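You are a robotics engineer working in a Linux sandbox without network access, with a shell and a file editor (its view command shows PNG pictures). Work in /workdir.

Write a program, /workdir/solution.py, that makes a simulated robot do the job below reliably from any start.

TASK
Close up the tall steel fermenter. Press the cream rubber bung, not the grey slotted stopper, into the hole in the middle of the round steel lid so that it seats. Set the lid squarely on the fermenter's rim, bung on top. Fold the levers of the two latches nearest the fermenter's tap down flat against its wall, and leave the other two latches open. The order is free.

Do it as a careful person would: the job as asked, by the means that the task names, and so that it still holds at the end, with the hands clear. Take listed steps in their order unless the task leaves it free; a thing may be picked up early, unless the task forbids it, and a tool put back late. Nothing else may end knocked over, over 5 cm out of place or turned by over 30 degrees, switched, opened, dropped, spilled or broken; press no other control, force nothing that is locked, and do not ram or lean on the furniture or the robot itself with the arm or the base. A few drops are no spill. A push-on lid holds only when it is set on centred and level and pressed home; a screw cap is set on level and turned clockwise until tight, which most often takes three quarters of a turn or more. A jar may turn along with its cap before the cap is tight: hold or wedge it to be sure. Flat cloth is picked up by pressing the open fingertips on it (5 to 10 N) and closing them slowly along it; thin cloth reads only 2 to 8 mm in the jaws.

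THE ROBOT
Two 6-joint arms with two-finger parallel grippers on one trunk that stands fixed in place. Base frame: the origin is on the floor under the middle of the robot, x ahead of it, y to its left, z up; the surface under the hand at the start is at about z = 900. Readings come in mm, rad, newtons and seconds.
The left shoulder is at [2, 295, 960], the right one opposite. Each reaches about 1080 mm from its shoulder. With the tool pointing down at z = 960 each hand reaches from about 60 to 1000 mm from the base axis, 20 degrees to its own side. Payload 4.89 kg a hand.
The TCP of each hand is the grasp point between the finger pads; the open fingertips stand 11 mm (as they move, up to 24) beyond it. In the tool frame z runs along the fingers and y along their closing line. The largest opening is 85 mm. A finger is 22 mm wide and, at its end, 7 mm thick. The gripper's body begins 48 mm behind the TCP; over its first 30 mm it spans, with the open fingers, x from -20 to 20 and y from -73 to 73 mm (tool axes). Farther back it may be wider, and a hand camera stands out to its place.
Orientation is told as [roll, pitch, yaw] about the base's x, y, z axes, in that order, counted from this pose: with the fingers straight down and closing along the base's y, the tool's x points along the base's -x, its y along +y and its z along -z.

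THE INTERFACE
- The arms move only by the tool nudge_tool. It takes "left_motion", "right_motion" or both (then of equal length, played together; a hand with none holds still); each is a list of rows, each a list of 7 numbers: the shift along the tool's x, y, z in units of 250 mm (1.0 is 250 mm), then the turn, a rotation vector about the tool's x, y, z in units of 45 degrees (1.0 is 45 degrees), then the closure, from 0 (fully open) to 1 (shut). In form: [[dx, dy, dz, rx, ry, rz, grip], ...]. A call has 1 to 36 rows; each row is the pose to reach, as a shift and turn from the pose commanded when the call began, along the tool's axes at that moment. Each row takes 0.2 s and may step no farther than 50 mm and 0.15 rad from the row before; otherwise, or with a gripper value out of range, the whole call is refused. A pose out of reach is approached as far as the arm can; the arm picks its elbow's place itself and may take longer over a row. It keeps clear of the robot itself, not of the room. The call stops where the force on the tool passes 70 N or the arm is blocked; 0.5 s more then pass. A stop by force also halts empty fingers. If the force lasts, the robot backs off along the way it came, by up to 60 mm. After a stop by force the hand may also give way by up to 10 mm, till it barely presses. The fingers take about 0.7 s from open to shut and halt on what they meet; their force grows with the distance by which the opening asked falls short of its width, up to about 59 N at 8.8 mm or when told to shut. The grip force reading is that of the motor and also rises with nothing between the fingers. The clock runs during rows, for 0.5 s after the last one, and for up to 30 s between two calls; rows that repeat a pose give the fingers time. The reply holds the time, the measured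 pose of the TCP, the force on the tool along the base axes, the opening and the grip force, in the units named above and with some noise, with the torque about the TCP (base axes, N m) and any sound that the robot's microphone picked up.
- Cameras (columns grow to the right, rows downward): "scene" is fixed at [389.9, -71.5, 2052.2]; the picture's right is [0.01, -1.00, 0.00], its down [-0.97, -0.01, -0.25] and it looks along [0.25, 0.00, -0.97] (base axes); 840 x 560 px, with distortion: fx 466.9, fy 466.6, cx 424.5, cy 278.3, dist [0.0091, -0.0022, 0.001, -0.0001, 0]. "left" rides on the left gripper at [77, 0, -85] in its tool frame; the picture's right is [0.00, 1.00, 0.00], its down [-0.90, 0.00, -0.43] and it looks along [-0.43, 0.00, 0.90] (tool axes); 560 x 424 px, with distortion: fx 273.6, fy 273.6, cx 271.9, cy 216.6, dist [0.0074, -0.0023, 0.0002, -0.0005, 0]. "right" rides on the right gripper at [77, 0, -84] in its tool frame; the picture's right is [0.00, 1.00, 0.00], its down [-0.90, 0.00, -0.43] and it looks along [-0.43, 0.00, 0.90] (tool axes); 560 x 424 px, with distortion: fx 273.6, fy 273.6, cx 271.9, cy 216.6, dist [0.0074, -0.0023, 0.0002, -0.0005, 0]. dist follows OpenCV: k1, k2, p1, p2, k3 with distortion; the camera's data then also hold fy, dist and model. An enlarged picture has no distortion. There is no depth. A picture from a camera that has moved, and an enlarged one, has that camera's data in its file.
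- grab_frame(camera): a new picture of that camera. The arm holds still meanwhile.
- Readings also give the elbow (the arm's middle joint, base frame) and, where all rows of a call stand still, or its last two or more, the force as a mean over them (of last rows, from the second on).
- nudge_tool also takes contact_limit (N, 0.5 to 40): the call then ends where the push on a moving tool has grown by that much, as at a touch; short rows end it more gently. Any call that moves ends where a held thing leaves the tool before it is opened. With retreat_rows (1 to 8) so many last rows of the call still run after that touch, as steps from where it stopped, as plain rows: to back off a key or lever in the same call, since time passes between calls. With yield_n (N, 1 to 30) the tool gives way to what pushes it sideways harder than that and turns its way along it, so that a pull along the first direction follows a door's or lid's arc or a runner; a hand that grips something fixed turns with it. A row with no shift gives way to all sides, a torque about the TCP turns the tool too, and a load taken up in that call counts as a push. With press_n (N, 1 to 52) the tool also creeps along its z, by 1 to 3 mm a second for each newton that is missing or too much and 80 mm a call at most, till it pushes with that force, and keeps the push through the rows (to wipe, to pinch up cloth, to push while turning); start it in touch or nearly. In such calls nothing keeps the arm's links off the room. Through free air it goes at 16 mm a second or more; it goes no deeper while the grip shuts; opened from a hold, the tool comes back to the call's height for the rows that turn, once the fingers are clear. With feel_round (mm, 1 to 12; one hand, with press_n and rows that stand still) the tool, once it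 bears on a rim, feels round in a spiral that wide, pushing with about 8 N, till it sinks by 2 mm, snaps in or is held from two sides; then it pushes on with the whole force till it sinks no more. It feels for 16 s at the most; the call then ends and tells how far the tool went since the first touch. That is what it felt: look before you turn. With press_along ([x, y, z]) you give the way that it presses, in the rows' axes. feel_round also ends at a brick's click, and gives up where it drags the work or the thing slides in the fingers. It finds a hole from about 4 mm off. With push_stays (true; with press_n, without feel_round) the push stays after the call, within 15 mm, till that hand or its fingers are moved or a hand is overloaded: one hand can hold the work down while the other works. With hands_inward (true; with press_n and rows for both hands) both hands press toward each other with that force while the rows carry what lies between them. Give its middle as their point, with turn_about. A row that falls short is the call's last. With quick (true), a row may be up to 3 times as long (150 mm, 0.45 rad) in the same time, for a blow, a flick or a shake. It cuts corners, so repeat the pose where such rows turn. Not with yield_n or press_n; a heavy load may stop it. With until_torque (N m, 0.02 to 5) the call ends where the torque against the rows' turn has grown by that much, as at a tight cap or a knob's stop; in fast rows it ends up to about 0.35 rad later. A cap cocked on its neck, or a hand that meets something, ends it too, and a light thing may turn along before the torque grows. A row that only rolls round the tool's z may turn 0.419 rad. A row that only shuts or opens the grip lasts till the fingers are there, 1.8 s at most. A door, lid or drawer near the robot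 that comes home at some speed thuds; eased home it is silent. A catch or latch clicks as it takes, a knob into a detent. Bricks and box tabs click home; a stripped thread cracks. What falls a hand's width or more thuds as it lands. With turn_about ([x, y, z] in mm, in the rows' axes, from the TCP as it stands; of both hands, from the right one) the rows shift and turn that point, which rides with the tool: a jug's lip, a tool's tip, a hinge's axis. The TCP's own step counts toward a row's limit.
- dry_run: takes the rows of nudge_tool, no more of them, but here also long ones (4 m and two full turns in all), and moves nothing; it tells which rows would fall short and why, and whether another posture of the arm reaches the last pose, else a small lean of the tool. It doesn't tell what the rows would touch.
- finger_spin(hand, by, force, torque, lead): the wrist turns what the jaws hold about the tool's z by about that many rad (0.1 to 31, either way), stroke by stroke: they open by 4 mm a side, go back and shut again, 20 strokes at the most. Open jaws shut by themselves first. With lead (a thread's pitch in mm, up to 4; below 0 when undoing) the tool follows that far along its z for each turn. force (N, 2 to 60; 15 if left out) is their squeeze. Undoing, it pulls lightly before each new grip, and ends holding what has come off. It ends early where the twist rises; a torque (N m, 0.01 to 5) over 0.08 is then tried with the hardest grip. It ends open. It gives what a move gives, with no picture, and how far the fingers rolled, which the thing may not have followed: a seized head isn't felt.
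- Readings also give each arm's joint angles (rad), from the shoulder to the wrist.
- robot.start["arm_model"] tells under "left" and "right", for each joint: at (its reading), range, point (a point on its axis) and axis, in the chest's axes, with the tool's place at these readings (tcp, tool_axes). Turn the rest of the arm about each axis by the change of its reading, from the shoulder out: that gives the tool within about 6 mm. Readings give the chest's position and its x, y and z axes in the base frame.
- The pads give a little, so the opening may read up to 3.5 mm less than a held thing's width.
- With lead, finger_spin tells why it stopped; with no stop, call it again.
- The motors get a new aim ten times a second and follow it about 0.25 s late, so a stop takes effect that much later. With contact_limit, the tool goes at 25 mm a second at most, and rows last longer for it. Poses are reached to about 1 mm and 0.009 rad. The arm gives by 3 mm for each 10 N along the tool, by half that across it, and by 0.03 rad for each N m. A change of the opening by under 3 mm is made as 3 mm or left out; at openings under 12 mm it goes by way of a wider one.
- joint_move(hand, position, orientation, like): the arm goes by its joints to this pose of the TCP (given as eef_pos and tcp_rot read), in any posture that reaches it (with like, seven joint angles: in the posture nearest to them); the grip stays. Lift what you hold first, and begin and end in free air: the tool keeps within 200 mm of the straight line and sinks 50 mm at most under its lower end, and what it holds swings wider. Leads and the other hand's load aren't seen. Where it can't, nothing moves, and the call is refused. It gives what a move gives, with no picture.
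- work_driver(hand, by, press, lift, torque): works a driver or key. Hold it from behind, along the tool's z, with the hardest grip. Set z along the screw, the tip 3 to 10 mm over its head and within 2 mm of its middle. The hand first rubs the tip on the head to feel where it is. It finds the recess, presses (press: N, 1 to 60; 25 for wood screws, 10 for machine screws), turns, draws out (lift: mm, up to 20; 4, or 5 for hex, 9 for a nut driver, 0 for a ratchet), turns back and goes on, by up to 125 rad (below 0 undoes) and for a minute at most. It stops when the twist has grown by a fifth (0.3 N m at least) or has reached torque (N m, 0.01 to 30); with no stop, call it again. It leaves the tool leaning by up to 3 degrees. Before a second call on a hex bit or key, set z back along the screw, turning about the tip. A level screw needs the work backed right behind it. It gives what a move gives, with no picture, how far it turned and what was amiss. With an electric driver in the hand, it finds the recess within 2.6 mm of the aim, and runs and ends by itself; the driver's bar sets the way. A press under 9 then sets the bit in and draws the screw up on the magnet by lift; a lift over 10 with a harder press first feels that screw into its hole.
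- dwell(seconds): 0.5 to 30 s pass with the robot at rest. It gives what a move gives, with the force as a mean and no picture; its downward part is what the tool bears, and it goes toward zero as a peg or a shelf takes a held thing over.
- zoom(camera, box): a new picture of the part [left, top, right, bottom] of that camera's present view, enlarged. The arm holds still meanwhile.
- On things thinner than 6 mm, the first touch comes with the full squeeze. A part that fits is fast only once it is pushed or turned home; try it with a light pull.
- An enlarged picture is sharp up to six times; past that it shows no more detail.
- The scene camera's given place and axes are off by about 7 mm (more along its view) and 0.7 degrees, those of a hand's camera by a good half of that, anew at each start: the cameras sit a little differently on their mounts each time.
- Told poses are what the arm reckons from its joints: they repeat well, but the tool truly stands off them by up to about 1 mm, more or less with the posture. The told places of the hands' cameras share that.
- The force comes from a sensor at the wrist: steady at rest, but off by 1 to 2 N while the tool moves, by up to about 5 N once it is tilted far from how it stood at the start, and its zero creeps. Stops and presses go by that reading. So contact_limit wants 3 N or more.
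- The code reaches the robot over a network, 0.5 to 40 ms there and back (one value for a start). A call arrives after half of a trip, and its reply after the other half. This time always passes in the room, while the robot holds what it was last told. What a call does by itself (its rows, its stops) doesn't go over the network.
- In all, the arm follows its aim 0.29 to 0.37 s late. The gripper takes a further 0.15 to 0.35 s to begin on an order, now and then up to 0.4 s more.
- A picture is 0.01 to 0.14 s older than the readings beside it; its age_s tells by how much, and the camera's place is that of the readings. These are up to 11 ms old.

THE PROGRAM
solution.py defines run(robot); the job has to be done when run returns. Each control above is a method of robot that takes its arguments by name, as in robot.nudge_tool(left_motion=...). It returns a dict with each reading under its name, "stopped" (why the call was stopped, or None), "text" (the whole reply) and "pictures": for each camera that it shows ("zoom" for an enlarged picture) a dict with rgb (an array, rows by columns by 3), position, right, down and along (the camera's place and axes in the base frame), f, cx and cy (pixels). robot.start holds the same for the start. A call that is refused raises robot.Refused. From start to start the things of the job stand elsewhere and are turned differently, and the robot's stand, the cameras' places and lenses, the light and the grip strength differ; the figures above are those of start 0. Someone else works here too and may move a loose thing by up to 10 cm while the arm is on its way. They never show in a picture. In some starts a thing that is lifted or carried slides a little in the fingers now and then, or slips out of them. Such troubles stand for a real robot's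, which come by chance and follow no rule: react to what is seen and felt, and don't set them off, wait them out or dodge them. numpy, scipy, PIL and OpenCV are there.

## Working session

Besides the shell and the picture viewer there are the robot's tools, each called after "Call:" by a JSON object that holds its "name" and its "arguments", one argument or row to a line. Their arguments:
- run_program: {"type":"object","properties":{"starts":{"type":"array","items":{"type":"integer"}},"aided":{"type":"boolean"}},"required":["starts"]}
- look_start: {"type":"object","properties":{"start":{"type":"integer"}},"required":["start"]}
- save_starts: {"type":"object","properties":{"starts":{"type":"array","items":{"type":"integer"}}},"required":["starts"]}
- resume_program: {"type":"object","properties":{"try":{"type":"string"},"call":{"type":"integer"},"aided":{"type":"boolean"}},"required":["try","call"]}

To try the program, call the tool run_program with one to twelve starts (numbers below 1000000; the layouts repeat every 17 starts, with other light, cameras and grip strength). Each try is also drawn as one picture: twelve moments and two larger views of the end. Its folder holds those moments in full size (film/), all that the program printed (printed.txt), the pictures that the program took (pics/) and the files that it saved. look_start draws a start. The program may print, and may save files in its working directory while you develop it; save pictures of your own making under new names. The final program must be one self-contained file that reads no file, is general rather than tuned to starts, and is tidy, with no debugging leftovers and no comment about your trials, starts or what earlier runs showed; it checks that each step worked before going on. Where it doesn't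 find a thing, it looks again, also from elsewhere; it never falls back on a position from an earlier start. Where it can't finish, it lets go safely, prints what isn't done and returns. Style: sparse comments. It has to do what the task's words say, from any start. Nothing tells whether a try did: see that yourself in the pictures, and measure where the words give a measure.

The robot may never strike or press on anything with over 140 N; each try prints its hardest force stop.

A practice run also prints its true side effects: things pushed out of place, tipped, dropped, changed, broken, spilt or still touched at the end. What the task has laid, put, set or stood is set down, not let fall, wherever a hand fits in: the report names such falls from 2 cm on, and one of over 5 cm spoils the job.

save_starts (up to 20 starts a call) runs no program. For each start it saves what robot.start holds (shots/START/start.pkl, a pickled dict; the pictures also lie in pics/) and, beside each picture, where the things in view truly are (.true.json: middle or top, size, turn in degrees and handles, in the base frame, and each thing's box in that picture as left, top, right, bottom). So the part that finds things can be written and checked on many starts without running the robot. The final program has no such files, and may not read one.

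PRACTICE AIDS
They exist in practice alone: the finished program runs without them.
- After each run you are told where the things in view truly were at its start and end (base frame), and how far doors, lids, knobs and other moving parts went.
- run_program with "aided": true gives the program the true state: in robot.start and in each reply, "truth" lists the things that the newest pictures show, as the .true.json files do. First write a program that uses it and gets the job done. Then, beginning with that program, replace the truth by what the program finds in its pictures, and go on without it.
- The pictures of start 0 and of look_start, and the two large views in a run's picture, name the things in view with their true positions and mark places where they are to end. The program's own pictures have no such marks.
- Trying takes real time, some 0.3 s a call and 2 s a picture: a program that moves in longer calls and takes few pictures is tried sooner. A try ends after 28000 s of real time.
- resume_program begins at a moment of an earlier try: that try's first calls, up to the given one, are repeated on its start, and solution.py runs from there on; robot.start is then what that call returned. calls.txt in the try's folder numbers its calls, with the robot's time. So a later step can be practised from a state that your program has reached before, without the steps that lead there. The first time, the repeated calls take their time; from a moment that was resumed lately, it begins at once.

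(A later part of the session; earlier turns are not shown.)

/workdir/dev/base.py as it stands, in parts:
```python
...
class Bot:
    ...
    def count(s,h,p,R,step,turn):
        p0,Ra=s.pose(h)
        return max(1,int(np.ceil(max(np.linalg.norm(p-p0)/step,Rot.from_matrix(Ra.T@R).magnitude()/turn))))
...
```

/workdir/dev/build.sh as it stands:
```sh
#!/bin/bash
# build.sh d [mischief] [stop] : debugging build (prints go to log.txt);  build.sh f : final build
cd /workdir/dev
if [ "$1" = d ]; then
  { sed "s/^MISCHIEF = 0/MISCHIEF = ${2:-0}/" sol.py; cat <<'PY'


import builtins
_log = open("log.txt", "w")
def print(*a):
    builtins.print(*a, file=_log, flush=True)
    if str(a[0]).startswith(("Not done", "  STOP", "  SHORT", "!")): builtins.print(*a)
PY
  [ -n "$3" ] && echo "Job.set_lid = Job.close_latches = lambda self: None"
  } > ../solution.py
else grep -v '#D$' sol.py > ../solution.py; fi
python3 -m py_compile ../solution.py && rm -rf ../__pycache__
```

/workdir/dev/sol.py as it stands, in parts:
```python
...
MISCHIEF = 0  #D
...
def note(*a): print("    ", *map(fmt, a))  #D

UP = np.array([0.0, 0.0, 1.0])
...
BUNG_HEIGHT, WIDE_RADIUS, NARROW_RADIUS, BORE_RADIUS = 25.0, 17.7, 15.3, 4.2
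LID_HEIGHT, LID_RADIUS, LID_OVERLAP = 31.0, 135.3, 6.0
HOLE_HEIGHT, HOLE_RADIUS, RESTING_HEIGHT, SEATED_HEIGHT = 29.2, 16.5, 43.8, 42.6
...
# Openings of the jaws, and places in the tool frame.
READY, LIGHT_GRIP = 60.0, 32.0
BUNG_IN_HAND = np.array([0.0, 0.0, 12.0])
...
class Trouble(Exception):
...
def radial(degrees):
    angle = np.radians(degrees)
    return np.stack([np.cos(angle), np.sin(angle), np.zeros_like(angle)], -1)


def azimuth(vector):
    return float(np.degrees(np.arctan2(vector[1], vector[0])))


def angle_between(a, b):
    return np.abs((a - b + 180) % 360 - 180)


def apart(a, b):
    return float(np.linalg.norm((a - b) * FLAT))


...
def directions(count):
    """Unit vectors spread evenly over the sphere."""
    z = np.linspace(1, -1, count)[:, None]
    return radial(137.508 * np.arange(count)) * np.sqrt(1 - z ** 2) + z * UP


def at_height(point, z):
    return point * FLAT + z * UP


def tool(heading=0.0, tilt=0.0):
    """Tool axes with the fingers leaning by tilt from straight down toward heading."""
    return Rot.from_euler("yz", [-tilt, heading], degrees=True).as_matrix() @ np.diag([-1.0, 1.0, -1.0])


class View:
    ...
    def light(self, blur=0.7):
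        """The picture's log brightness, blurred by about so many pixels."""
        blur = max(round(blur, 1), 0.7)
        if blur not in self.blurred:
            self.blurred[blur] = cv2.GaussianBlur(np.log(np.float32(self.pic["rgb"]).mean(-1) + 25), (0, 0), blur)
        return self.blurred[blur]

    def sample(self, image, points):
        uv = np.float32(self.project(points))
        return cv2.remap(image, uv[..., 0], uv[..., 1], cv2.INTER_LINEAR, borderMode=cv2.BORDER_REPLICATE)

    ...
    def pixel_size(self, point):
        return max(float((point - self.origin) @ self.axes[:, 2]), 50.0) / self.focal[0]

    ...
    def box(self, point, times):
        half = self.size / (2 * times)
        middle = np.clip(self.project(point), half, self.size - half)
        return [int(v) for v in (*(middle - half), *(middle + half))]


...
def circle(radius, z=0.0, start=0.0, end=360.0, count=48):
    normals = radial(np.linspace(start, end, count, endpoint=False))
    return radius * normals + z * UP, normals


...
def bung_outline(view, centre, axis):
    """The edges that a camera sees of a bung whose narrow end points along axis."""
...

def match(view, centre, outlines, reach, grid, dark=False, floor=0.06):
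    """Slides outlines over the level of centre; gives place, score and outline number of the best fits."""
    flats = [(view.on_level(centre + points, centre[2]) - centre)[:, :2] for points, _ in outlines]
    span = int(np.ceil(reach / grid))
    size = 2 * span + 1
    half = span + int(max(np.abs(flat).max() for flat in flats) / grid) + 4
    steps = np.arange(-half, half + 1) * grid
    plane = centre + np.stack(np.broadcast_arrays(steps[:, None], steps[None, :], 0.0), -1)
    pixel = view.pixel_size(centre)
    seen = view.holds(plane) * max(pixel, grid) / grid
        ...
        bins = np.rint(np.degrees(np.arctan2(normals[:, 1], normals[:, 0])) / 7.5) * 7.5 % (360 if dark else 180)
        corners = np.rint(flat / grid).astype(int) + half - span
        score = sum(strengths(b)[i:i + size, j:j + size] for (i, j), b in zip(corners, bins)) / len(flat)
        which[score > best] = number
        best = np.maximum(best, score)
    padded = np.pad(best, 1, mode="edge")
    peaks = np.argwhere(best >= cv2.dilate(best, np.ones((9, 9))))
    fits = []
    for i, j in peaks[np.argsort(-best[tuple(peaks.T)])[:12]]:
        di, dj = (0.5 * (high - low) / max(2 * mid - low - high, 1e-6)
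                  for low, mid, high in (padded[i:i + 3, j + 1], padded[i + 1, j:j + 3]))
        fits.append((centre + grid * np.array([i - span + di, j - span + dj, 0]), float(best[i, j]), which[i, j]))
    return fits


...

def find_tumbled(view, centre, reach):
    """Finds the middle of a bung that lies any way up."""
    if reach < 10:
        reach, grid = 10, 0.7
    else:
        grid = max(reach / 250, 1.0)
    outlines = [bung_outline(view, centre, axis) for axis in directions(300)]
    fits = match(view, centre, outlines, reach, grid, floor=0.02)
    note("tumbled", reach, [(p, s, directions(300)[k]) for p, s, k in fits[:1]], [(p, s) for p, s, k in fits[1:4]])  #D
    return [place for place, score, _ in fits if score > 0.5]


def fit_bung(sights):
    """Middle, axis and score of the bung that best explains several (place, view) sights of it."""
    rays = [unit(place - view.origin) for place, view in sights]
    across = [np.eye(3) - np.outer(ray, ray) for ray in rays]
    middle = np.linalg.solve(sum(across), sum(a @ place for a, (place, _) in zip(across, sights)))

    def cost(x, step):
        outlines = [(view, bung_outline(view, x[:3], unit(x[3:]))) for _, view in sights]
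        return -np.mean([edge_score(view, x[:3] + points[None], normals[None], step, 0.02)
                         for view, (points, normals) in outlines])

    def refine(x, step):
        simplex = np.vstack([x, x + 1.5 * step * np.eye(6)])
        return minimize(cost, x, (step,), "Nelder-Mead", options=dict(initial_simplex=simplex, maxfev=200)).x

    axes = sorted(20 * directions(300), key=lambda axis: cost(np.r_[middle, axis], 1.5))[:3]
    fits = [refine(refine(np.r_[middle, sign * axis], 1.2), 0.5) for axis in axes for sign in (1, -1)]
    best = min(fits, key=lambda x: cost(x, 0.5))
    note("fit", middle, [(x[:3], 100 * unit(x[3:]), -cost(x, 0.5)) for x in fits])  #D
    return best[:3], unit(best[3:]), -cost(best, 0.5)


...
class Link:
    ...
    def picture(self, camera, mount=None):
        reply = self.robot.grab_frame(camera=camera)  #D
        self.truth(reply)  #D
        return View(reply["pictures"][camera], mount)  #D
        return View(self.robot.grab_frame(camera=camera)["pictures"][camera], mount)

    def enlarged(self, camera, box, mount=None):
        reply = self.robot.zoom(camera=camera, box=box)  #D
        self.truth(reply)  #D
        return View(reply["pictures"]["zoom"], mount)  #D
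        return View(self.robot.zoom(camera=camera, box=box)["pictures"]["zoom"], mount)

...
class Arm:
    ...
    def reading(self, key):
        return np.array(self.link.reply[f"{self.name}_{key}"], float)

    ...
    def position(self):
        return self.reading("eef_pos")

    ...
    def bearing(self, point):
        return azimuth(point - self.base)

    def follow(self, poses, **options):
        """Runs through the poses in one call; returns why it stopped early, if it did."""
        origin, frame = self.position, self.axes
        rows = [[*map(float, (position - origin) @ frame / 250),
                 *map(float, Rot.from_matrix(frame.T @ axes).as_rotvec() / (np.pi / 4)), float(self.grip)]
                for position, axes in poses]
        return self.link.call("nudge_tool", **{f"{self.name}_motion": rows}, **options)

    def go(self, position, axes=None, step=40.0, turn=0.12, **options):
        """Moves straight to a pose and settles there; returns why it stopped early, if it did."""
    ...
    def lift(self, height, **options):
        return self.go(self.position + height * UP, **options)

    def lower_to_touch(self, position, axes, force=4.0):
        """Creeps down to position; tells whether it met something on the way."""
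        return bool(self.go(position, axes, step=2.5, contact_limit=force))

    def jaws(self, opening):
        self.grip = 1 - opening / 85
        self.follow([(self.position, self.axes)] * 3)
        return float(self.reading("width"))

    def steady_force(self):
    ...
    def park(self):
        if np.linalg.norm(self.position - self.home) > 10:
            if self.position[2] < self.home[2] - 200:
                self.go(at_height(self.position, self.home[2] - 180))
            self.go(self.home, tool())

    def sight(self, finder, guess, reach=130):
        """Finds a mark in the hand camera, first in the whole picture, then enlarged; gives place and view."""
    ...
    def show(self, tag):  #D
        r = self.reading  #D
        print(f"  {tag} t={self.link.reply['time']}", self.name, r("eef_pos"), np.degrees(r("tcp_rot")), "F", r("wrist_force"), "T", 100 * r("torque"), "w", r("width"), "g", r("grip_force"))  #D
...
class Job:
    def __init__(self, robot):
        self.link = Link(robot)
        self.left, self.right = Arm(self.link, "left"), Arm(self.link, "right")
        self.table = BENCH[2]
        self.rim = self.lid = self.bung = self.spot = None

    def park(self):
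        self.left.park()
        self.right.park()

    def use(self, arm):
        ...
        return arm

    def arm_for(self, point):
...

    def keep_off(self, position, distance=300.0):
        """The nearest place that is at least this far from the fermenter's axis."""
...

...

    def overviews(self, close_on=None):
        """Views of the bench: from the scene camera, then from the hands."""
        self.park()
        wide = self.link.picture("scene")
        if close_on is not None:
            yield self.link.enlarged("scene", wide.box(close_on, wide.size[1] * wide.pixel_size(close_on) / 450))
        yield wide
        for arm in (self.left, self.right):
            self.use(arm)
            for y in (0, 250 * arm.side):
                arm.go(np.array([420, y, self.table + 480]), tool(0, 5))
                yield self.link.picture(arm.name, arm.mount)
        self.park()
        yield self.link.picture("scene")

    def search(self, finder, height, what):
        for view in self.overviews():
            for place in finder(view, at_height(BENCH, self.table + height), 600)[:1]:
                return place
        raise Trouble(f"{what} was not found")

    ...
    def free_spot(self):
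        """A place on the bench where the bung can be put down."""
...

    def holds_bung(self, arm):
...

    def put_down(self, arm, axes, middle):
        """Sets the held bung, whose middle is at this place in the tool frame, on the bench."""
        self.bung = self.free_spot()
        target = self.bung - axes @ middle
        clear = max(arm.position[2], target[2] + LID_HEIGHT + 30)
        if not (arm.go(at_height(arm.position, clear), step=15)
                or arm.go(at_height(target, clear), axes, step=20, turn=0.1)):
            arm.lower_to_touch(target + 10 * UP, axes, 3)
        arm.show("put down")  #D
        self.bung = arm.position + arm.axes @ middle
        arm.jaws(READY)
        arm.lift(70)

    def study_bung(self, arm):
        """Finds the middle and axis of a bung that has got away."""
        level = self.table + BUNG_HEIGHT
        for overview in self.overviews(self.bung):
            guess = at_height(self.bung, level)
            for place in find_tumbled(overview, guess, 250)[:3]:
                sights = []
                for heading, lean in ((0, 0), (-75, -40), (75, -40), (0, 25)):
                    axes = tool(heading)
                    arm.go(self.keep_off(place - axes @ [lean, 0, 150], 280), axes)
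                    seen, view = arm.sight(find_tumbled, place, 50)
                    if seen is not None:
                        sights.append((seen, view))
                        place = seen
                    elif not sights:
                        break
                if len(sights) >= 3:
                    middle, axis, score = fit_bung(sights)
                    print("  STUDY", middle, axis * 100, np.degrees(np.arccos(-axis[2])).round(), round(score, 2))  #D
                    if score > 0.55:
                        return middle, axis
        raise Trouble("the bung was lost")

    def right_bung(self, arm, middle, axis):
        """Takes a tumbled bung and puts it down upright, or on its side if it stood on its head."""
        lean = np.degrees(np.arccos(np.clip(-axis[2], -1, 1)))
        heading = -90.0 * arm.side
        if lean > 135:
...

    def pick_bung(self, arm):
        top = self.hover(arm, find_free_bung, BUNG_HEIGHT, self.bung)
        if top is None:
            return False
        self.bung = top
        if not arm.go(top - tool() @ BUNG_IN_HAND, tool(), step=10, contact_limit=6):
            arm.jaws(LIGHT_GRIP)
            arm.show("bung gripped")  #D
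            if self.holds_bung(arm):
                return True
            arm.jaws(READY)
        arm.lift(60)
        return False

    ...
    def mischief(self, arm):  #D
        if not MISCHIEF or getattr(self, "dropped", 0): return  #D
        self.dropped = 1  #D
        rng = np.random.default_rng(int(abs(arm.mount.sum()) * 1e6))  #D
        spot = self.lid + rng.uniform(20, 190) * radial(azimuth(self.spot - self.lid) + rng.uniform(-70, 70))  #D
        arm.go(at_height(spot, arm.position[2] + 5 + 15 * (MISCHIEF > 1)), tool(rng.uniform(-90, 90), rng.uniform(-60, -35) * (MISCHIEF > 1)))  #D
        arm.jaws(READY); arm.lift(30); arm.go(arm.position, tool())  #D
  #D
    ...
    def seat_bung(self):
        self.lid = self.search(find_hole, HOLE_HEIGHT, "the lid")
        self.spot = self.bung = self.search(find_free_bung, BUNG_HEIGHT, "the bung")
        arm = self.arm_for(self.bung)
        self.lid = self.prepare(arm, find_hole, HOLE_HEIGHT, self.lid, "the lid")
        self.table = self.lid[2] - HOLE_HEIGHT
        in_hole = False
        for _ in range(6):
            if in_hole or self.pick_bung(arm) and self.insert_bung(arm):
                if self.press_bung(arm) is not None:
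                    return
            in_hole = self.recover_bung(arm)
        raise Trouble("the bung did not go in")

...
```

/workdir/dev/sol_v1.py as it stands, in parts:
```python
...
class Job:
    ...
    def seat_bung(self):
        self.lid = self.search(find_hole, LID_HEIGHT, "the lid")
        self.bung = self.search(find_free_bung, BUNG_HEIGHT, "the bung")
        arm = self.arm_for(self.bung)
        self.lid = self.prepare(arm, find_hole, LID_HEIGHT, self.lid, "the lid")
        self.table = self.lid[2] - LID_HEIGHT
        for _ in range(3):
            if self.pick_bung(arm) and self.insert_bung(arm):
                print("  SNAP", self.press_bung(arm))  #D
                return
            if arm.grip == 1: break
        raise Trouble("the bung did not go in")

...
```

View /workdir/v/fit.png

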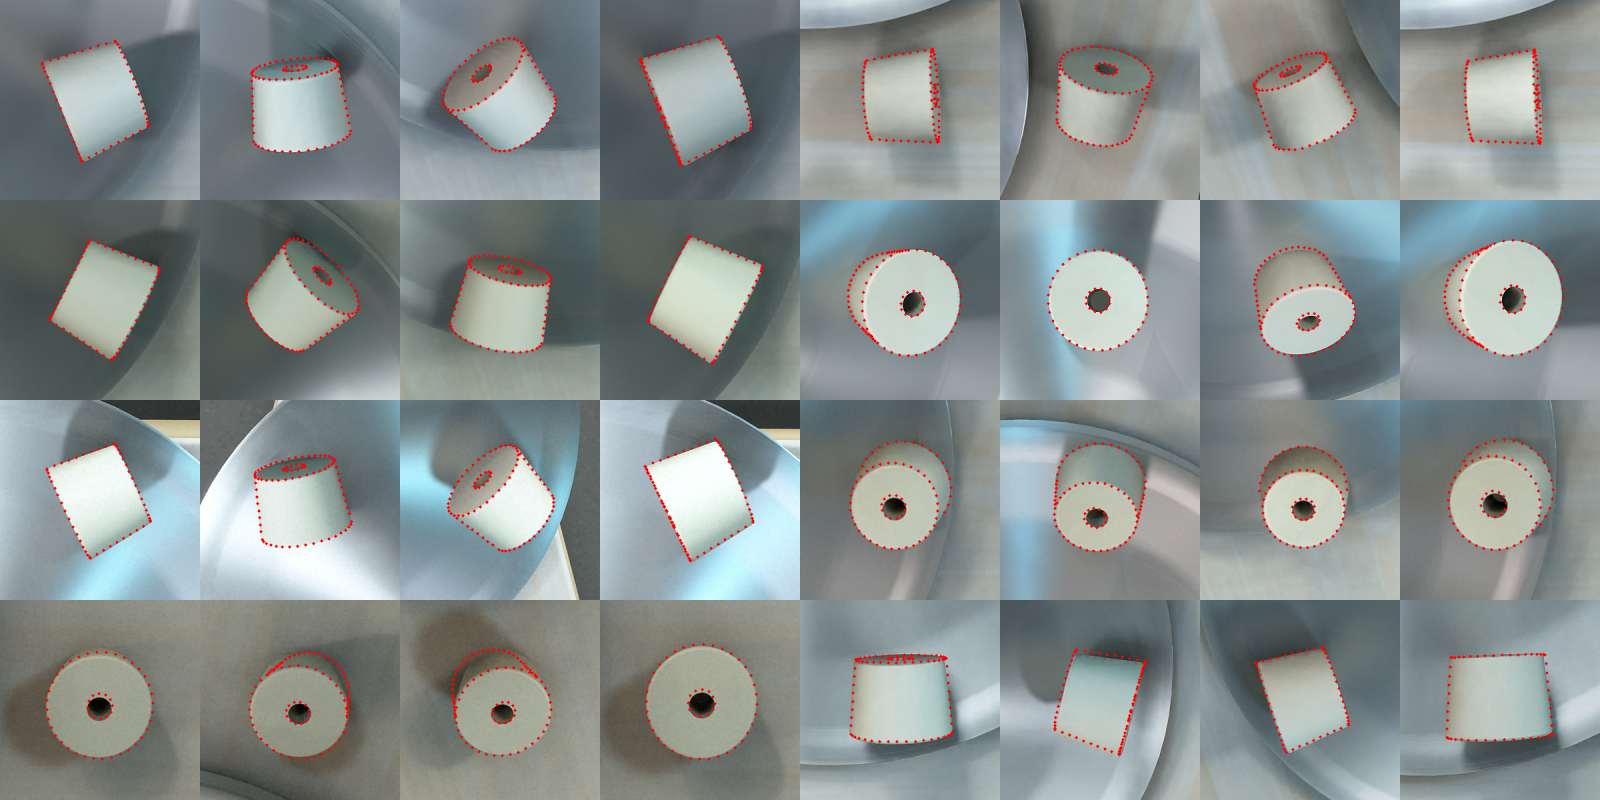

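```bash
cd /workdir/dev; python3 - <<'E'
s=open('sol.py').read()
def rep(a,b):
    global s
    assert s.count(a)==1,(s.count(a),a)
    s=s.replace(a,b)
def between(a,b,new):
    global s
    i=s.index(a);j=s.index(b,i)
    s=s[:i]+new+s[j:]
rep("READY, LIGHT_GRIP = 60.0, 32.0","READY, LIGHT_GRIP = 60.0, 31.0")
rep("dark=False, floor=0.06):\n    \"\"\"Slides","dark=False, floor=0.06, count=12):\n    \"\"\"Slides")
rep("np.argsort(-best[tuple(peaks.T)])[:12]]","np.argsort(-best[tuple(peaks.T)])[:count]]")
between("def find_tumbled(","def fit_bung(",'''def find_tumbled(view, centre, reach, before=None):
    """Finds the middle of a bung that lies any way up; prefers places that looked different before."""
    outlines = [bung_outline(view, centre, axis) for axis in directions(300)]
    fits = match(view, centre, outlines, max(reach, 10), max(reach / 250, 0.7), floor=0.02, count=300)
    note("tumbled", reach, [(p, s, directions(300)[k]) for p, s, k in fits[:1]], [(p, s) for p, s, k in fits[1:4]])  #D
    if before is not None:
        fits.sort(key=lambda fit: -fit[1] - 0.3 * np.tanh(change(before, view, fit[0]) / 0.1))
        note("changed", [(p, s, change(before, view, p)) for p, s, k in fits[:4]])  #D
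    return [place for place, score, _ in fits if score > (0.6 if reach < 10 else 0.68)]


def change(before, after, place):
    """How much the brightness of a bung-sized spot differs between two views from the same camera."""
    spot = place + np.stack([circle(radius, count=16)[0] for radius in (6, 12, 18)])
    old, new = (view.sample(view.light(3 / view.pixel_size(place)), spot) for view in (before, after))
    return float(np.abs(new - old).mean())


''')
rep("""    axes = sorted(20 * directions(300), key=lambda axis: cost(np.r_[middle, axis], 1.5))[:3]
    fits = [refine(refine(np.r_[middle, sign * axis], 1.2), 0.5) for axis in axes for sign in (1, -1)]
    best = min(fits, key=lambda x: cost(x, 0.5))
""","""    axes = sorted(20 * directions(300), key=lambda axis: cost(np.r_[middle, axis], 1.5))[:2] + [20 * UP]
    fits = [refine(refine(np.r_[middle, sign * axis], 1.2), 0.5) for axis in axes for sign in (1, -1)]
    best = refine(min(fits, key=lambda x: cost(x, 0.5)), 0.5)
""")
rep("""        self.follow([(self.position, self.axes)] * 3)
        return float(self.reading("width"))
""","""        for _ in range(3):
            if not self.follow([(self.position, self.axes)] * 3):
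                break
""")
rep("""    def follow(self, poses""","""    def sideways(self, tilt):
        \"\"\"Tool axes with the wrist leaning out to the arm's own side; the camera is underneath if tilt > 0.\"\"\"
        return tool(-90 * self.side * np.sign(tilt), tilt)

    def follow(self, poses""")
between("    def overviews(","    def search(",'''    def scene(self, centre, width):
        """An enlarged scene picture that shows at least this many mm around centre."""
        wide = self.link.picture("scene")
        return self.link.enlarged("scene", wide.box(centre, wide.size[1] * wide.pixel_size(centre) / width))

    def overviews(self):
        """Views of the bench: from the scene camera, then from the hands."""
        self.park()
        yield self.link.picture("scene")
        for arm in (self.left, self.right):
            self.use(arm)
            for y in (0, 250 * arm.side):
                arm.go(np.array([420, y, self.table + 480]), tool(0, 5))
                yield self.link.picture(arm.name, arm.mount)
        self.park()
        yield self.link.picture("scene")

''')
rep("""        wide = self.link.picture("scene")
        return self.link.enlarged("scene", wide.box(self.rim - 50 * UP, wide.size[1] * wide.pixel_size(self.rim) / 520))
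""","""        return self.scene(self.rim - 50 * UP, 540)
""")
between("    def put_down(","    def pick_bung(",'''    def put_down(self, arm, axes, middle):
        """Sets the held bung, whose middle is at this place in the tool frame, on the bench."""
        target = self.free_spot() - axes @ middle
        clear = max(arm.position[2], target[2] + LID_HEIGHT + 25)
        if not (arm.go(at_height(arm.position, clear), step=15)
                or arm.go(at_height(target, clear), tool(), step=20, turn=0.1)
                or arm.go(at_height(target, clear), axes, turn=0.1)):
            arm.lower_to_touch(target + 10 * UP, axes, 3)
        arm.show("put down")  #D
        self.link.picture(arm.name)  #D
        self.bung = arm.position + arm.axes @ middle
        arm.jaws(READY)
        arm.lift(70)
        arm.go(arm.position, tool())

    def stray_places(self):
        """Where a bung that has got away may be, likeliest first."""
        centre = at_height(self.lid + self.spot, 2 * (self.table + BUNG_HEIGHT)) / 2
        self.park()
        yield from find_tumbled(self.scene(centre, 640), centre, 300, self.before)[:5]
        yield at_height(self.bung, centre[2])
        for view in self.overviews():
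            yield from find_tumbled(view, centre, 400)[:2]

    def study_bung(self, arm, place):
        """The middle and axis of the bung near this place, from several sides; None if it isn't there."""
        sights = []
        for heading, lean in ((0, 0), (-75, -40), (75, -40), (0, 25)):
            axes = tool(heading)
            arm.go(self.keep_off(place - axes @ [lean, 0, 150], 280), axes)
            seen, view = arm.sight(find_tumbled, place, 35)
            if seen is not None:
                sights.append((seen, view))
                place = seen
            elif not sights:
                return None
        if len(sights) >= 3:
            middle, axis, score = fit_bung(sights)
            print("  STUDY", middle, axis * 100, np.degrees(np.arccos(-axis[2])).round(), round(score, 2))  #D
            if score > 0.68 and 8 < middle[2] - self.table < 52:
                return middle, axis
        return None

    def right_bung(self, arm, middle, axis):
        """Takes a tumbled bung and puts it down upright, or on its side if it stood on its head."""
        lean = np.degrees(np.arccos(np.clip(-axis[2], -1, 1)))
        way = azimuth(axis) if lean > 5 else 0.0
        if lean > 135:
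            take, leave = arm.sideways(-50), arm.sideways(40)
        elif angle_between(way, arm.bearing(middle)) < 100:
            take, leave = tool(way), arm.sideways(-min(lean, 60))
        else:
            take, leave = tool(way + 180), arm.sideways(min(lean, 45))
        target = middle - take @ [0, 0, 15]
        arm.go(target + 100 * UP, tool())
        arm.go(target + 50 * UP, take)
        if arm.go(target, take, step=5, contact_limit=4):
            arm.lift(6)
        held = (middle - arm.position) @ arm.axes
        arm.jaws(LIGHT_GRIP - 1)
        arm.show("tumbled gripped")  #D
        self.link.picture(arm.name)  #D
        if self.holds_bung(arm):
            self.put_down(arm, leave, held)
        else:
            arm.jaws(READY)
            arm.lift(70)

    def recover_bung(self, arm):
        """Gets a stray bung to stand upright; tells whether it sits in the hole."""
        for _ in range(8):
            arm.jaws(READY)
            arm.lift(30)
            pose = next(filter(None, (self.study_bung(arm, place) for place in self.stray_places())), None)
            if pose is None:
                raise Trouble("the bung was lost")
            self.bung, axis = pose
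            height = self.bung[2] + BUNG_HEIGHT / 2 - self.table
            if axis[2] < -0.96 and abs(height - BUNG_HEIGHT) < 3:
                return False
            if axis[2] < -0.98 and abs(height - RESTING_HEIGHT) < 3 and apart(self.bung, self.lid) < 10:
                return True
            self.right_bung(arm, self.bung, axis)
        raise Trouble("the bung would not stand upright")

''')
rep("""        arm = self.arm_for(self.bung)
        self.lid = self.prepare""","""        self.before = self.scene((self.lid + self.spot) / 2, 700)
        arm = self.arm_for(self.bung)
        self.lid = self.prepare""")
rep("self.rim = self.lid = self.bung = self.spot = None","self.rim = self.lid = self.bung = self.spot = self.before = None")
rep("""        spot = self.lid + rng.uniform(20, 190) * radial(azimuth(self.spot - self.lid) + rng.uniform(-70, 70))  #D
        arm.go(at_height(spot, arm.position[2] + 5 + 15 * (MISCHIEF > 1)), tool(rng.uniform(-90, 90), rng.uniform(-60, -35) * (MISCHIEF > 1)))  #D
""","""        spot = self.lid + rng.uniform(20, 220) * radial(azimuth(self.spot - self.lid) + rng.uniform(-40, 40))  #D
        arm.go(at_height(spot, arm.position[2] + 5 + 15 * (MISCHIEF > 1)), arm.sideways(rng.uniform(-70, -45)) if MISCHIEF > 1 else tool(rng.uniform(-90, 90)))  #D
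""")
open('sol.py','w').write(s)
E
./build.sh d 0
```

```text
(no output)
```

Call:
{"name": "run_program", "arguments": {
  "starts": [5,10,22,27],
  "aided": true
}}

```text
start 5: the program ran to its end; ended at 186 s after 135 calls; force stops 0; side effects: none; picture: runs/016_start5/film.png
truly, at the start (base frame, mm): fermenter lid middle [505.0, 37.0, 915.0], turned 87.0 degrees; fermenter rim top [917.0, 37.0, 1217.0], turned -90.0 degrees; front right lid latch middle [829.0, -91.0, 1188.0], turned to 100.0 degrees (shut 0.0, open 100.0); front left lid latch middle [789.0, 125.0, 1188.0], turned to 100.0 degrees (shut 0.0, open 100.0)
truly, at the end (base frame, mm): fermenter lid middle [918.0, 36.0, 1227.0], turned 122.0 degrees; fermenter rim top [917.0, 37.0, 1217.0], turned -90.0 degrees; front right lid latch middle [838.0, -77.0, 1164.0], turned to 0.0 degrees (shut 0.0, open 100.0); front left lid latch middle [803.0, 115.0, 1164.0], turned to 0.1 degrees (shut 0.0, open 100.0)
truly, parts that move: front right lid latch turns from 0 (shut) to 100 (open) degrees: 100 at the start, 0 to 100 on the way, 0 at the end; front left lid latch turns from 0 (shut) to 100 (open) degrees: 100 at the start, 0.1 to 100 on the way, 0.1 at the end; front left latch bail turns from 0 (shut) to -118 (open) degrees: -118 at the start, -118 to -0.1 on the way, -0.1 at the end; fermenter valve lever turns from 0 (shut) to 90 (open) degrees: 0 at the start, 0 to 0 on the way, -0 at the end; front right latch bail turns from 0 (shut) to -118 (open) degrees: -118 at the start, -118 to -0 on the way, -0 at the end; back left latch bail turns from 0 (shut) to -118 (open) degrees: -118 at the start, -118 to -117.7 on the way, -117.7 at the end;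 back right latch bail turns from 0 (shut) to -118 (open) degrees: -118 at the start, -118 to -117.7 on the way, -117.7 at the end; back left lid latch turns from 0 (shut) to 100 (open) degrees: 100 at the start, 99.8 to 100 on the way, 99.8 at the end

start 10: the program ran to its end; ended at 178 s after 132 calls; force stops 0; side effects: none; picture: runs/016_start10/film.png
truly, at the start (base frame, mm): fermenter lid middle [465.0, -50.0, 915.0], turned 93.0 degrees; fermenter rim top [867.0, 37.0, 1217.0], turned -90.0 degrees; front right lid latch middle [779.0, -91.0, 1188.0], turned to 100.0 degrees (shut 0.0, open 100.0); front left lid latch middle [739.0, 125.0, 1188.0], turned to 100.0 degrees (shut 0.0, open 100.0); front left latch bail middle [731.0, 131.0, 1227.0], turned to -118.0 degrees (shut 0.0, open -118.0); front right latch bail middle [773.0, -99.0, 1227.0], turned to -118.0 degrees (shut 0.0, open -118.0)
truly, at the end (base frame, mm): fermenter lid middle [865.0, 37.0, 1227.0], turned 138.0 degrees; fermenter rim top [867.0, 37.0, 1217.0], turned -90.0 degrees; front right lid latch middle [788.0, -77.0, 1164.0], turned to 0.0 degrees (shut 0.0, open 100.0); front left lid latch middle [754.0, 115.0, 1164.0], turned to 0.1 degrees (shut 0.0, open 100.0)
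truly, parts that move: front right lid latch turns from 0 (shut) to 100 (open) degrees: 100 at the start, 0 to 100 on the way, 0 at the end; front left lid latch turns from 0 (shut) to 100 (open) degrees: 100 at the start, 0.1 to 100 on the way, 0.1 at the end; front left latch bail turns from 0 (shut) to -118 (open) degrees: -118 at the start, -118 to -0.1 on the way, -0.1 at the end; front right latch bail turns from 0 (shut) to -118 (open) degrees: -118 at the start, -118 to -0 on the way, -0 at the end; fermenter valve lever turns from 0 (shut) to 90 (open) degrees: 0 at the start, 0 to 0 on the way, 0 at the end; back left latch bail turns from 0 (shut) to -118 (open) degrees: -118 at the start, -118 to -117.7 on the way, -117.7 at the end; back left lid latch turns from 0 (shut) to 100 (open) degrees: 100 at the start, 99.8 to 100 on the way, 99.8 at the end; back right latch bail turns from 0 (shut) to -118 (open) degrees: -118 at the start, -118 to -117.7 on the way, -117.7 at the end

start 22: the program ran to its end; ended at 182 s after 132 calls; force stops 0; side effects: none; picture: runs/016_start22/film.png
truly, at the start (base frame, mm): fermenter lid middle [505.0, 37.0, 915.0], turned 87.0 degrees; fermenter rim top [917.0, 37.0, 1217.0], turned -90.0 degrees; front right lid latch middle [829.0, -91.0, 1188.0], turned to 100.0 degrees (shut 0.0, open 100.0); front left lid latch middle [789.0, 125.0, 1188.0], turned to 100.0 degrees (shut 0.0, open 100.0)
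truly, at the end (base frame, mm): fermenter lid middle [917.0, 36.0, 1227.0], turned 124.0 degrees; fermenter rim top [917.0, 37.0, 1217.0], turned -90.0 degrees; front right lid latch middle [838.0, -77.0, 1164.0], turned to 0.0 degrees (shut 0.0, open 100.0); front left lid latch middle [804.0, 115.0, 1164.0], turned to 0.1 degrees (shut 0.0, open 100.0)
truly, parts that move: front right lid latch turns from 0 (shut) to 100 (open) degrees: 100 at the start, 0 to 100 on the way, 0 at the end; front left lid latch turns from 0 (shut) to 100 (open) degrees: 100 at the start, 0.1 to 100 on the way, 0.1 at the end; front left latch bail turns from 0 (shut) to -118 (open) degrees: -118 at the start, -118 to -0.1 on the way, -0.1 at the end; fermenter valve lever turns from 0 (shut) to 90 (open) degrees: 0 at the start, 0 to 0 on the way, -0 at the end; front right latch bail turns from 0 (shut) to -118 (open) degrees: -118 at the start, -118 to -0 on the way, -0 at the end; back left latch bail turns from 0 (shut) to -118 (open) degrees: -118 at the start, -118 to -117.7 on the way, -117.7 at the end; back right latch bail turns from 0 (shut) to -118 (open) degrees: -118 at the start, -118 to -117.7 on the way, -117.7 at the end; back left lid latch turns from 0 (shut) to 100 (open) degrees: 100 at the start, 99.8 to 100 on the way, 99.8 at the end

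start 27: the program ran to its end; ended at 189 s after 136 calls; force stops 0; side effects: none; picture: runs/016_start27/film.png
truly, at the start (base frame, mm): fermenter lid middle [465.0, -50.0, 915.0], turned 93.0 degrees; fermenter rim top [867.0, 37.0, 1217.0], turned -90.0 degrees; front right lid latch middle [779.0, -91.0, 1188.0], turned to 100.0 degrees (shut 0.0, open 100.0); front left lid latch middle [739.0, 125.0, 1188.0], turned to 100.0 degrees (shut 0.0, open 100.0); front left latch bail middle [731.0, 131.0, 1227.0], turned to -118.0 degrees (shut 0.0, open -118.0)
truly, at the end (base frame, mm): fermenter lid middle [867.0, 37.0, 1227.0], turned 137.0 degrees; fermenter rim top [867.0, 37.0, 1217.0], turned -90.0 degrees; front right lid latch middle [788.0, -77.0, 1164.0], turned to 0.0 degrees (shut 0.0, open 100.0); front left lid latch middle [753.0, 115.0, 1164.0], turned to 0.1 degrees (shut 0.0, open 100.0)
truly, parts that move: front right lid latch turns from 0 (shut) to 100 (open) degrees: 100 at the start, 0 to 100 on the way, 0 at the end; front left lid latch turns from 0 (shut) to 100 (open) degrees: 100 at the start, 0.1 to 100 on the way, 0.1 at the end; front left latch bail turns from 0 (shut) to -118 (open) degrees: -118 at the start, -118 to -0.1 on the way, -0.1 at the end; front right latch bail turns from 0 (shut) to -118 (open) degrees: -118 at the start, -118 to -0 on the way, -0 at the end; fermenter valve lever turns from 0 (shut) to 90 (open) degrees: 0 at the start, 0 to 0 on the way, -0 at the end; back left latch bail turns from 0 (shut) to -118 (open) degrees: -118 at the start, -118 to -117.7 on the way, -117.7 at the end; back right latch bail turns from 0 (shut) to -118 (open) degrees: -118 at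 the start, -118 to -117.7 on the way, -117.7 at the end; back left lid latch turns from 0 (shut) to 100 (open) degrees: 100 at the start, 99.7 to 100 on the way, 99.7 at the end
```

```bash
cd /workdir/runs; for s in 5 10; do echo == $s; grep -v -E '^     (hole|cream|rim|bung) ' 016_start$s/log.txt | cut -c1-210; done
```

```text
== 5
      TRUE 5.3 fermenter lid [505.0, 37.0, 915.0] 0 [900.0, 931.0]
      TRUE 5.3 fermenter rim [917.0, 37.0, 1217.0] None None
      TRUE 9.6 drilled bung [550.0, 230.0, 912.0] 0 [900.0, 925.0]
  MOUNT left 6 [ 1.2 -0.8 -3.9] [ 0.   0.2 -0.3] mark [504.7  36.3 929.5] res 0.78
  bung gripped t=34.5 left [549.6 229.5 937.7] [ 0.2 -0.1  0.3] F [0.3 0.1 1. ] T [-1.  2.  1.] w 34.3 g 10.0
  bung lifted t=36.1 left [549.8 229.2 975.6] [-0.4  0.  -0.1] F [ 0.1 -0.1 -0.9] T [ 0.  2. -2.] w 34.3 g 10.3
      TRUE 39.2 drilled bung [550.0, 36.0, 951.0] 1 [939.0, 964.0]
      TRUE 39.2 drilled bung [550.0, 37.0, 951.0] 1 [939.0, 964.0]
  held [ 0.4 -0.4 12. ]
  bung carried t=39.2 left [549.9  36.4 976.6] [ 0.   0.1 -0.1] F [0.6 0.6 0.2] T [-8. 11.  1.] w 34.3 g 10.4
  above hole t=42.7 left [505.5  37.2 972.9] [ 0.2 -0.3 -0.1] F [ 0.5 -0.1 -0.4] T [3. 9. 1.] w 35.6 g 14.9
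      TRUE 42.7 drilled bung [506.0, 37.0, 948.0] 0 [935.0, 960.0]
  held [ 0.8 -0.9 12. ]
  inserted [504.9  36.6 956.1] t=45.3 left [504.8  36.3 956.9] [ 0.   0.1 -0.1] F [0.5 0.1 1.3] T [1. 5. 1.] w 35.6 g 14.8
      TRUE 51.1 drilled bung [505.0, 36.0, 932.0] 0 [919.0, 944.0]
  touch [504.7  35.7 968.1] t=57.5 left [504.5  35.6 968.3] [ 0.   0.1 -0.1] F [0.  0.3 1.2] T [-5.  2.  1.] w 0.0 g 40.7
   64.9 heard: snap
  SNAPPED AT 45
  pressed t=67.1 left [504.7  35.7 967. ] [-0.1  0.1 -0.2] F [-9.3  7.2 52. ] T [10. 24.  0.] w 0.0 g 40.8
  RIM [ 908.9   30.7 1217.3] 0.82 0.995 [ 911.8   31.7 1213.3] levers 0.59 tap 199.25 0.38 0.2 [235.5 145.5 325.5  55.5]
      TRUE 80.9 drilled bung [505.0, 37.0, 930.0] 0 [918.0, 943.0]
  lid touch [499.7  44.6 951.5] t=90.7 left [500.2  44.5 951.5] [ -0.2 -49.9 -60.6] F [ 1.7 -1.3  1.5] T [28. 24. -3.] w 60.1 g 0.1
  lid gripped t=94.8 left [498.8  45.1 955.8] [ -0.1 -50.4 -60.6] F [ 2.8 -1.1  1.4] T [28. 24. -2.] w 35.6 g 51.1
      TRUE 94.8 fermenter lid [504.0, 36.0, 915.0] 0 [900.0, 931.0]
      TRUE 94.8 drilled bung [504.0, 36.0, 930.0] 0 [918.0, 943.0]
  lid lifted 4.8 t=97.7 left [499.5  44.5 970.4] [ -0.2 -50.3 -60.6] F [ 1.9 -1.5 -4.5] T [22. 25. -6.] w 35.6 g 51.0
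      TRUE 97.7 fermenter lid [505.0, 35.0, 930.0] 0 [914.0, 946.0]
      TRUE 97.7 drilled bung [505.0, 35.0, 945.0] 0 [933.0, 958.0]
  lid up t=102.8 left [ 494.5   38.2 1315.4] [  0.  -50.  -24.8] F [ 0.7 -0.6 -4.2] T [11. 11.  8.] w 35.6 g 50.2
      TRUE 102.8 fermenter lid [504.0, 34.0, 1275.0] 0 [1258.0, 1291.0]
      TRUE 102.8 drilled bung [504.0, 34.0, 1290.0] 0 [1277.0, 1303.0]
  lid over t=108.1 left [ 899.6   36.3 1315. ] [  0.2 -50.1 -24.5] F [ 1.2 -1.  -3.9] T [16. 21.  9.] w 35.6 g 50.8
      TRUE 108.1 fermenter lid [909.0, 32.0, 1274.0] 0 [1258.0, 1290.0]
      TRUE 108.1 drilled bung [910.0, 32.0, 1289.0] 0 [1277.0, 1302.0]
      TRUE 108.1 drilled bung [909.0, 32.0, 1289.0] 0 [1277.0, 1302.0]
  LID 42.1 [-7.8 -3.7  0. ] 0.74 2
  lid over t=111.2 left [ 907.7   39.6 1282.5] [  0.2 -50.  -25. ] F [ 1.2 -0.5 -3.3] T [15. 26.  6.] w 35.6 g 50.8
      TRUE 111.2 fermenter lid [918.0, 36.0, 1242.0] 0 [1225.0, 1258.0]
      TRUE 111.2 drilled bung [918.0, 35.0, 1257.0] 0 [1244.0, 1270.0]
  LID 9.6 [ 0.8 -0.6  0. ] 0.71 2
  lid over t=114.0 left [ 907.5   40.1 1282.8] [ -0.5 -49.6 -24. ] F [ 1.3 -0.7 -3.5] T [16. 24.  7.] w 35.6 g 50.2
      TRUE 114.0 fermenter lid [917.0, 36.0, 1242.0] 1 [1224.0, 1260.0]
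      TRUE 114.0 drilled bung [917.0, 36.0, 1257.0] 1 [1244.0, 1270.0]
  LID 9.8 [-1.5 -0.7  0. ] 0.69 2
      TRUE 115.5 fermenter lid [918.0, 37.0, 1242.0] 0 [1226.0, 1258.0]
      TRUE 115.5 drilled bung [918.0, 37.0, 1257.0] 0 [1245.0, 1270.0]
  lid down [ 917.6   36.6 1212. ] t=118.1 left [ 907.6   40.6 1267.5] [ -0.1 -50.3 -24.8] F [ 0.6 -0.2 -1.3] T [11. 25.  3.] w 35.6 g 50.7
      TRUE 118.1 fermenter lid [917.0, 36.0, 1227.0] 0 [1211.0, 1242.0]
      TRUE 118.1 drilled bung [917.0, 36.0, 1242.0] 0 [1229.0, 1255.0]
      TRUE 118.1 fermenter lid [918.0, 36.0, 1227.0] 0 [1211.0, 1242.0]
      TRUE 118.1 drilled bung [918.0, 36.0, 1242.0] 0 [1229.0, 1255.0]
  LID -6.0 [ 0.9 -0.2  0. ] 0.64 2
  LID -6.0 [ 1.  -0.1  0. ] 0.79 2
   149.2 heard: click
  FOLD 235.5 [(24, -0.2, 0.2), (10, 0.2, -0.2), (-10, 0.4, 0.1), (-30, -0.2, 0.0), (-48, 0.2, -0.2), (-58, 0.6, 0.0), (-63, 0.4, -0.2), (-67, 0.7, -0.4)]
   178.1 heard: click
  FOLD 145.5 [(24, -0.5, 0.0), (10, -0.2, 0.1), (-10, -0.6, 0.3), (-30, -0.4, 0.3), (-48, -0.2, 0.0), (-58, -0.3, 0.2), (-63, -0.4, -0.2)]
  LEVERS [25.5  4.8 38.2 43.2]
== 10
      TRUE 5.5 fermenter lid [465.0, -50.0, 915.0] 0 [900.0, 931.0]
      TRUE 5.5 fermenter rim [867.0, 37.0, 1217.0] None None
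      TRUE 9.9 drilled bung [500.0, 230.0, 912.0] 0 [900.0, 925.0]
  MOUNT left 6 [-2.3  1.8  5.5] [-0.1  0.3  0.2] mark [462.9 -49.4 929.1] res 0.69
  bung gripped t=34.8 left [498.1 229.8 937.5] [-0.1 -0.2  0.4] F [ 0.1 -0.7  0.8] T [6. 0. 0.] w 34.3 g 10.1
  bung lifted t=36.4 left [497.8 229.8 975.2] [ 0.3  0.2 -0.1] F [-0.1 -0.4 -0.1] T [6. 0. 0.] w 34.3 g 10.3
      TRUE 40.2 drilled bung [509.0, -50.0, 952.0] 0 [939.0, 964.0]
      TRUE 40.2 drilled bung [509.0, -49.0, 952.0] 0 [939.0, 964.0]
  held [ 0.8  0.2 12. ]
  bung carried t=40.2 left [507.6 -49.4 976.8] [-0.1  0.2 -0.1] F [0.  0.2 0.3] T [-3.  0.  1.] w 34.3 g 9.7
  above hole t=44.1 left [463.7 -49.8 973.7] [-0.1  0.  -0.1] F [ 0.  -0.1  0. ] T [1. 1. 0.] w 35.5 g 17.7
      TRUE 44.1 drilled bung [465.0, -50.0, 949.0] 0 [936.0, 961.0]
  held [ 0.9  0.4 12. ]
  inserted [463.6 -49.8 955.7] t=46.6 left [463.9 -50.4 956.5] [-0.1 -0.1  0.1] F [-0.5  0.   0.8] T [0. 3. 1.] w 35.5 g 18.1
      TRUE 52.0 fermenter lid [466.0, -50.0, 915.0] 0 [900.0, 931.0]
      TRUE 52.0 drilled bung [466.0, -50.0, 932.0] 0 [919.0, 944.0]
  touch [463.7 -49.7 967.7] t=58.3 left [463.6 -49.  967.9] [-0.1  0.   0.1] F [-0.2 -0.5  0.5] T [ 7. -1.  2.] w 0.0 g 46.8
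   60.1 heard: snap
  SNAPPED AT 30
  pressed t=62.3 left [463.1 -49.2 966.8] [-0.2 -0.2  0.1] F [-6.5  7.1 50.4] T [22. 39.  0.] w 0.0 g 46.4
  RIM [ 872.    56.5 1216.9] 0.9 1.02 [ 865.8   54.4 1233.6] levers 0.63 tap 199.5 0.43 0.19 [235.2 145.2 325.2  55.2]
      TRUE 76.4 drilled bung [466.0, -50.0, 930.0] 0 [918.0, 943.0]
  lid touch [460.2 -40.5 951.1] t=86.1 left [459.9 -40.2 950.9] [  0.1 -50.3 -69.7] F [-0.1 -1.8  1.2] T [22. -3. 10.] w 60.8 g 0.0
  lid gripped t=90.3 left [461.  -40.9 955.5] [ -0.2 -49.8 -68.9] F [-0.1 -1.8 -0.2] T [16. -5.  9.] w 35.5 g 55.9
      TRUE 90.3 fermenter lid [465.0, -51.0, 915.0] 0 [900.0, 931.0]
      TRUE 90.3 drilled bung [465.0, -51.0, 930.0] 0 [918.0, 943.0]
  lid lifted 4.2 t=93.2 left [460.5 -41.3 969.9] [ -0.2 -49.8 -68.9] F [ 0.2 -2.2 -4.6] T [22. -2.  6.] w 35.5 g 56.2
      TRUE 93.2 fermenter lid [465.0, -51.0, 930.0] 0 [914.0, 946.0]
      TRUE 93.2 drilled bung [465.0, -51.0, 945.0] 0 [933.0, 958.0]
  lid up t=98.2 left [ 453.5  -45.4 1315.4] [  0.4 -50.4 -24.5] F [ 1.6 -0.2 -6.1] T [-3. -2.  0.] w 35.5 g 55.1
      TRUE 98.2 fermenter lid [464.0, -50.0, 1276.0] 1 [1257.0, 1294.0]
      TRUE 98.2 drilled bung [464.0, -50.0, 1291.0] 1 [1278.0, 1304.0]
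  lid over t=103.6 left [ 863.6   61.  1311.6] [  0.1 -49.8 -23.8] F [ 0.8 -0.2 -6.3] T [ -4. -11.   7.] w 35.5 g 56.0
      TRUE 103.6 fermenter lid [874.0, 57.0, 1272.0] 0 [1255.0, 1288.0]
      TRUE 103.6 drilled bung [873.0, 57.0, 1287.0] 0 [1274.0, 1299.0]
  LID 39.1 [ 7.5 20.1  0. ] 0.78 2
  lid over t=106.9 left [ 856.2   41.7 1282.7] [ -0.1 -50.  -24.1] F [ 1.7  0.3 -5.6] T [-5.  5. -2.] w 35.5 g 56.0
      TRUE 106.9 fermenter lid [866.0, 37.0, 1243.0] 0 [1226.0, 1260.0]
      TRUE 106.9 drilled bung [866.0, 37.0, 1258.0] 0 [1245.0, 1271.0]
  LID 10.2 [1.1 0.3 0. ] 0.71 1
  lid over t=109.5 left [ 855.3   41.4 1282.6] [ -0.2 -50.  -24.1] F [ 1.6 -0.6 -5.6] T [2. 4. 7.] w 35.5 g 55.8
      TRUE 109.5 fermenter lid [865.0, 37.0, 1243.0] 0 [1226.0, 1260.0]
      TRUE 109.5 drilled bung [865.0, 37.0, 1258.0] 0 [1245.0, 1271.0]
  LID 10.1 [0.1 0.  0. ] 0.72 1
      TRUE 111.0 fermenter lid [865.0, 37.0, 1242.0] 0 [1226.0, 1259.0]
      TRUE 111.0 drilled bung [864.0, 37.0, 1258.0] 0 [1245.0, 1270.0]
  lid down [ 863.4   37.2 1210.9] t=113.5 left [ 854.7   41.6 1266.4] [ -0.2 -50.2 -23.5] F [ 0.9 -0.3 -4.2] T [-6. -7.  6.] w 35.5 g 55.9
      TRUE 113.5 fermenter lid [865.0, 37.0, 1227.0] 0 [1211.0, 1242.0]
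      TRUE 113.5 drilled bung [865.0, 37.0, 1242.0] 0 [1229.0, 1255.0]
  LID -6.0 [-1.7  0.7  0. ] 0.69 2
  LID -6.0 [-1.8  0.7  0. ] 0.77 2
   143.1 heard: click
  FOLD 235.25 [(24, -0.4, 0.2), (10, -0.4, 0.2), (-10, -0.3, 0.4), (-30, 0.1, 0.1), (-48, -0.4, 0.1), (-58, -0.1, -0.3), (-63, -0.3, -0.3), (-67, -0.6, 0.2)]
   170.9 heard: click
  FOLD 145.25 [(24, -0.2, 0.1), (10, 0.4, 1.1), (-10, -0.2, 0.5), (-30, -0.1, 0.6), (-48, 0.1, 0.1), (-58, 0.0, 0.3), (-63, 0.1, -0.2)]
  LEVERS [24.   3.4 52.7 42.7]
```

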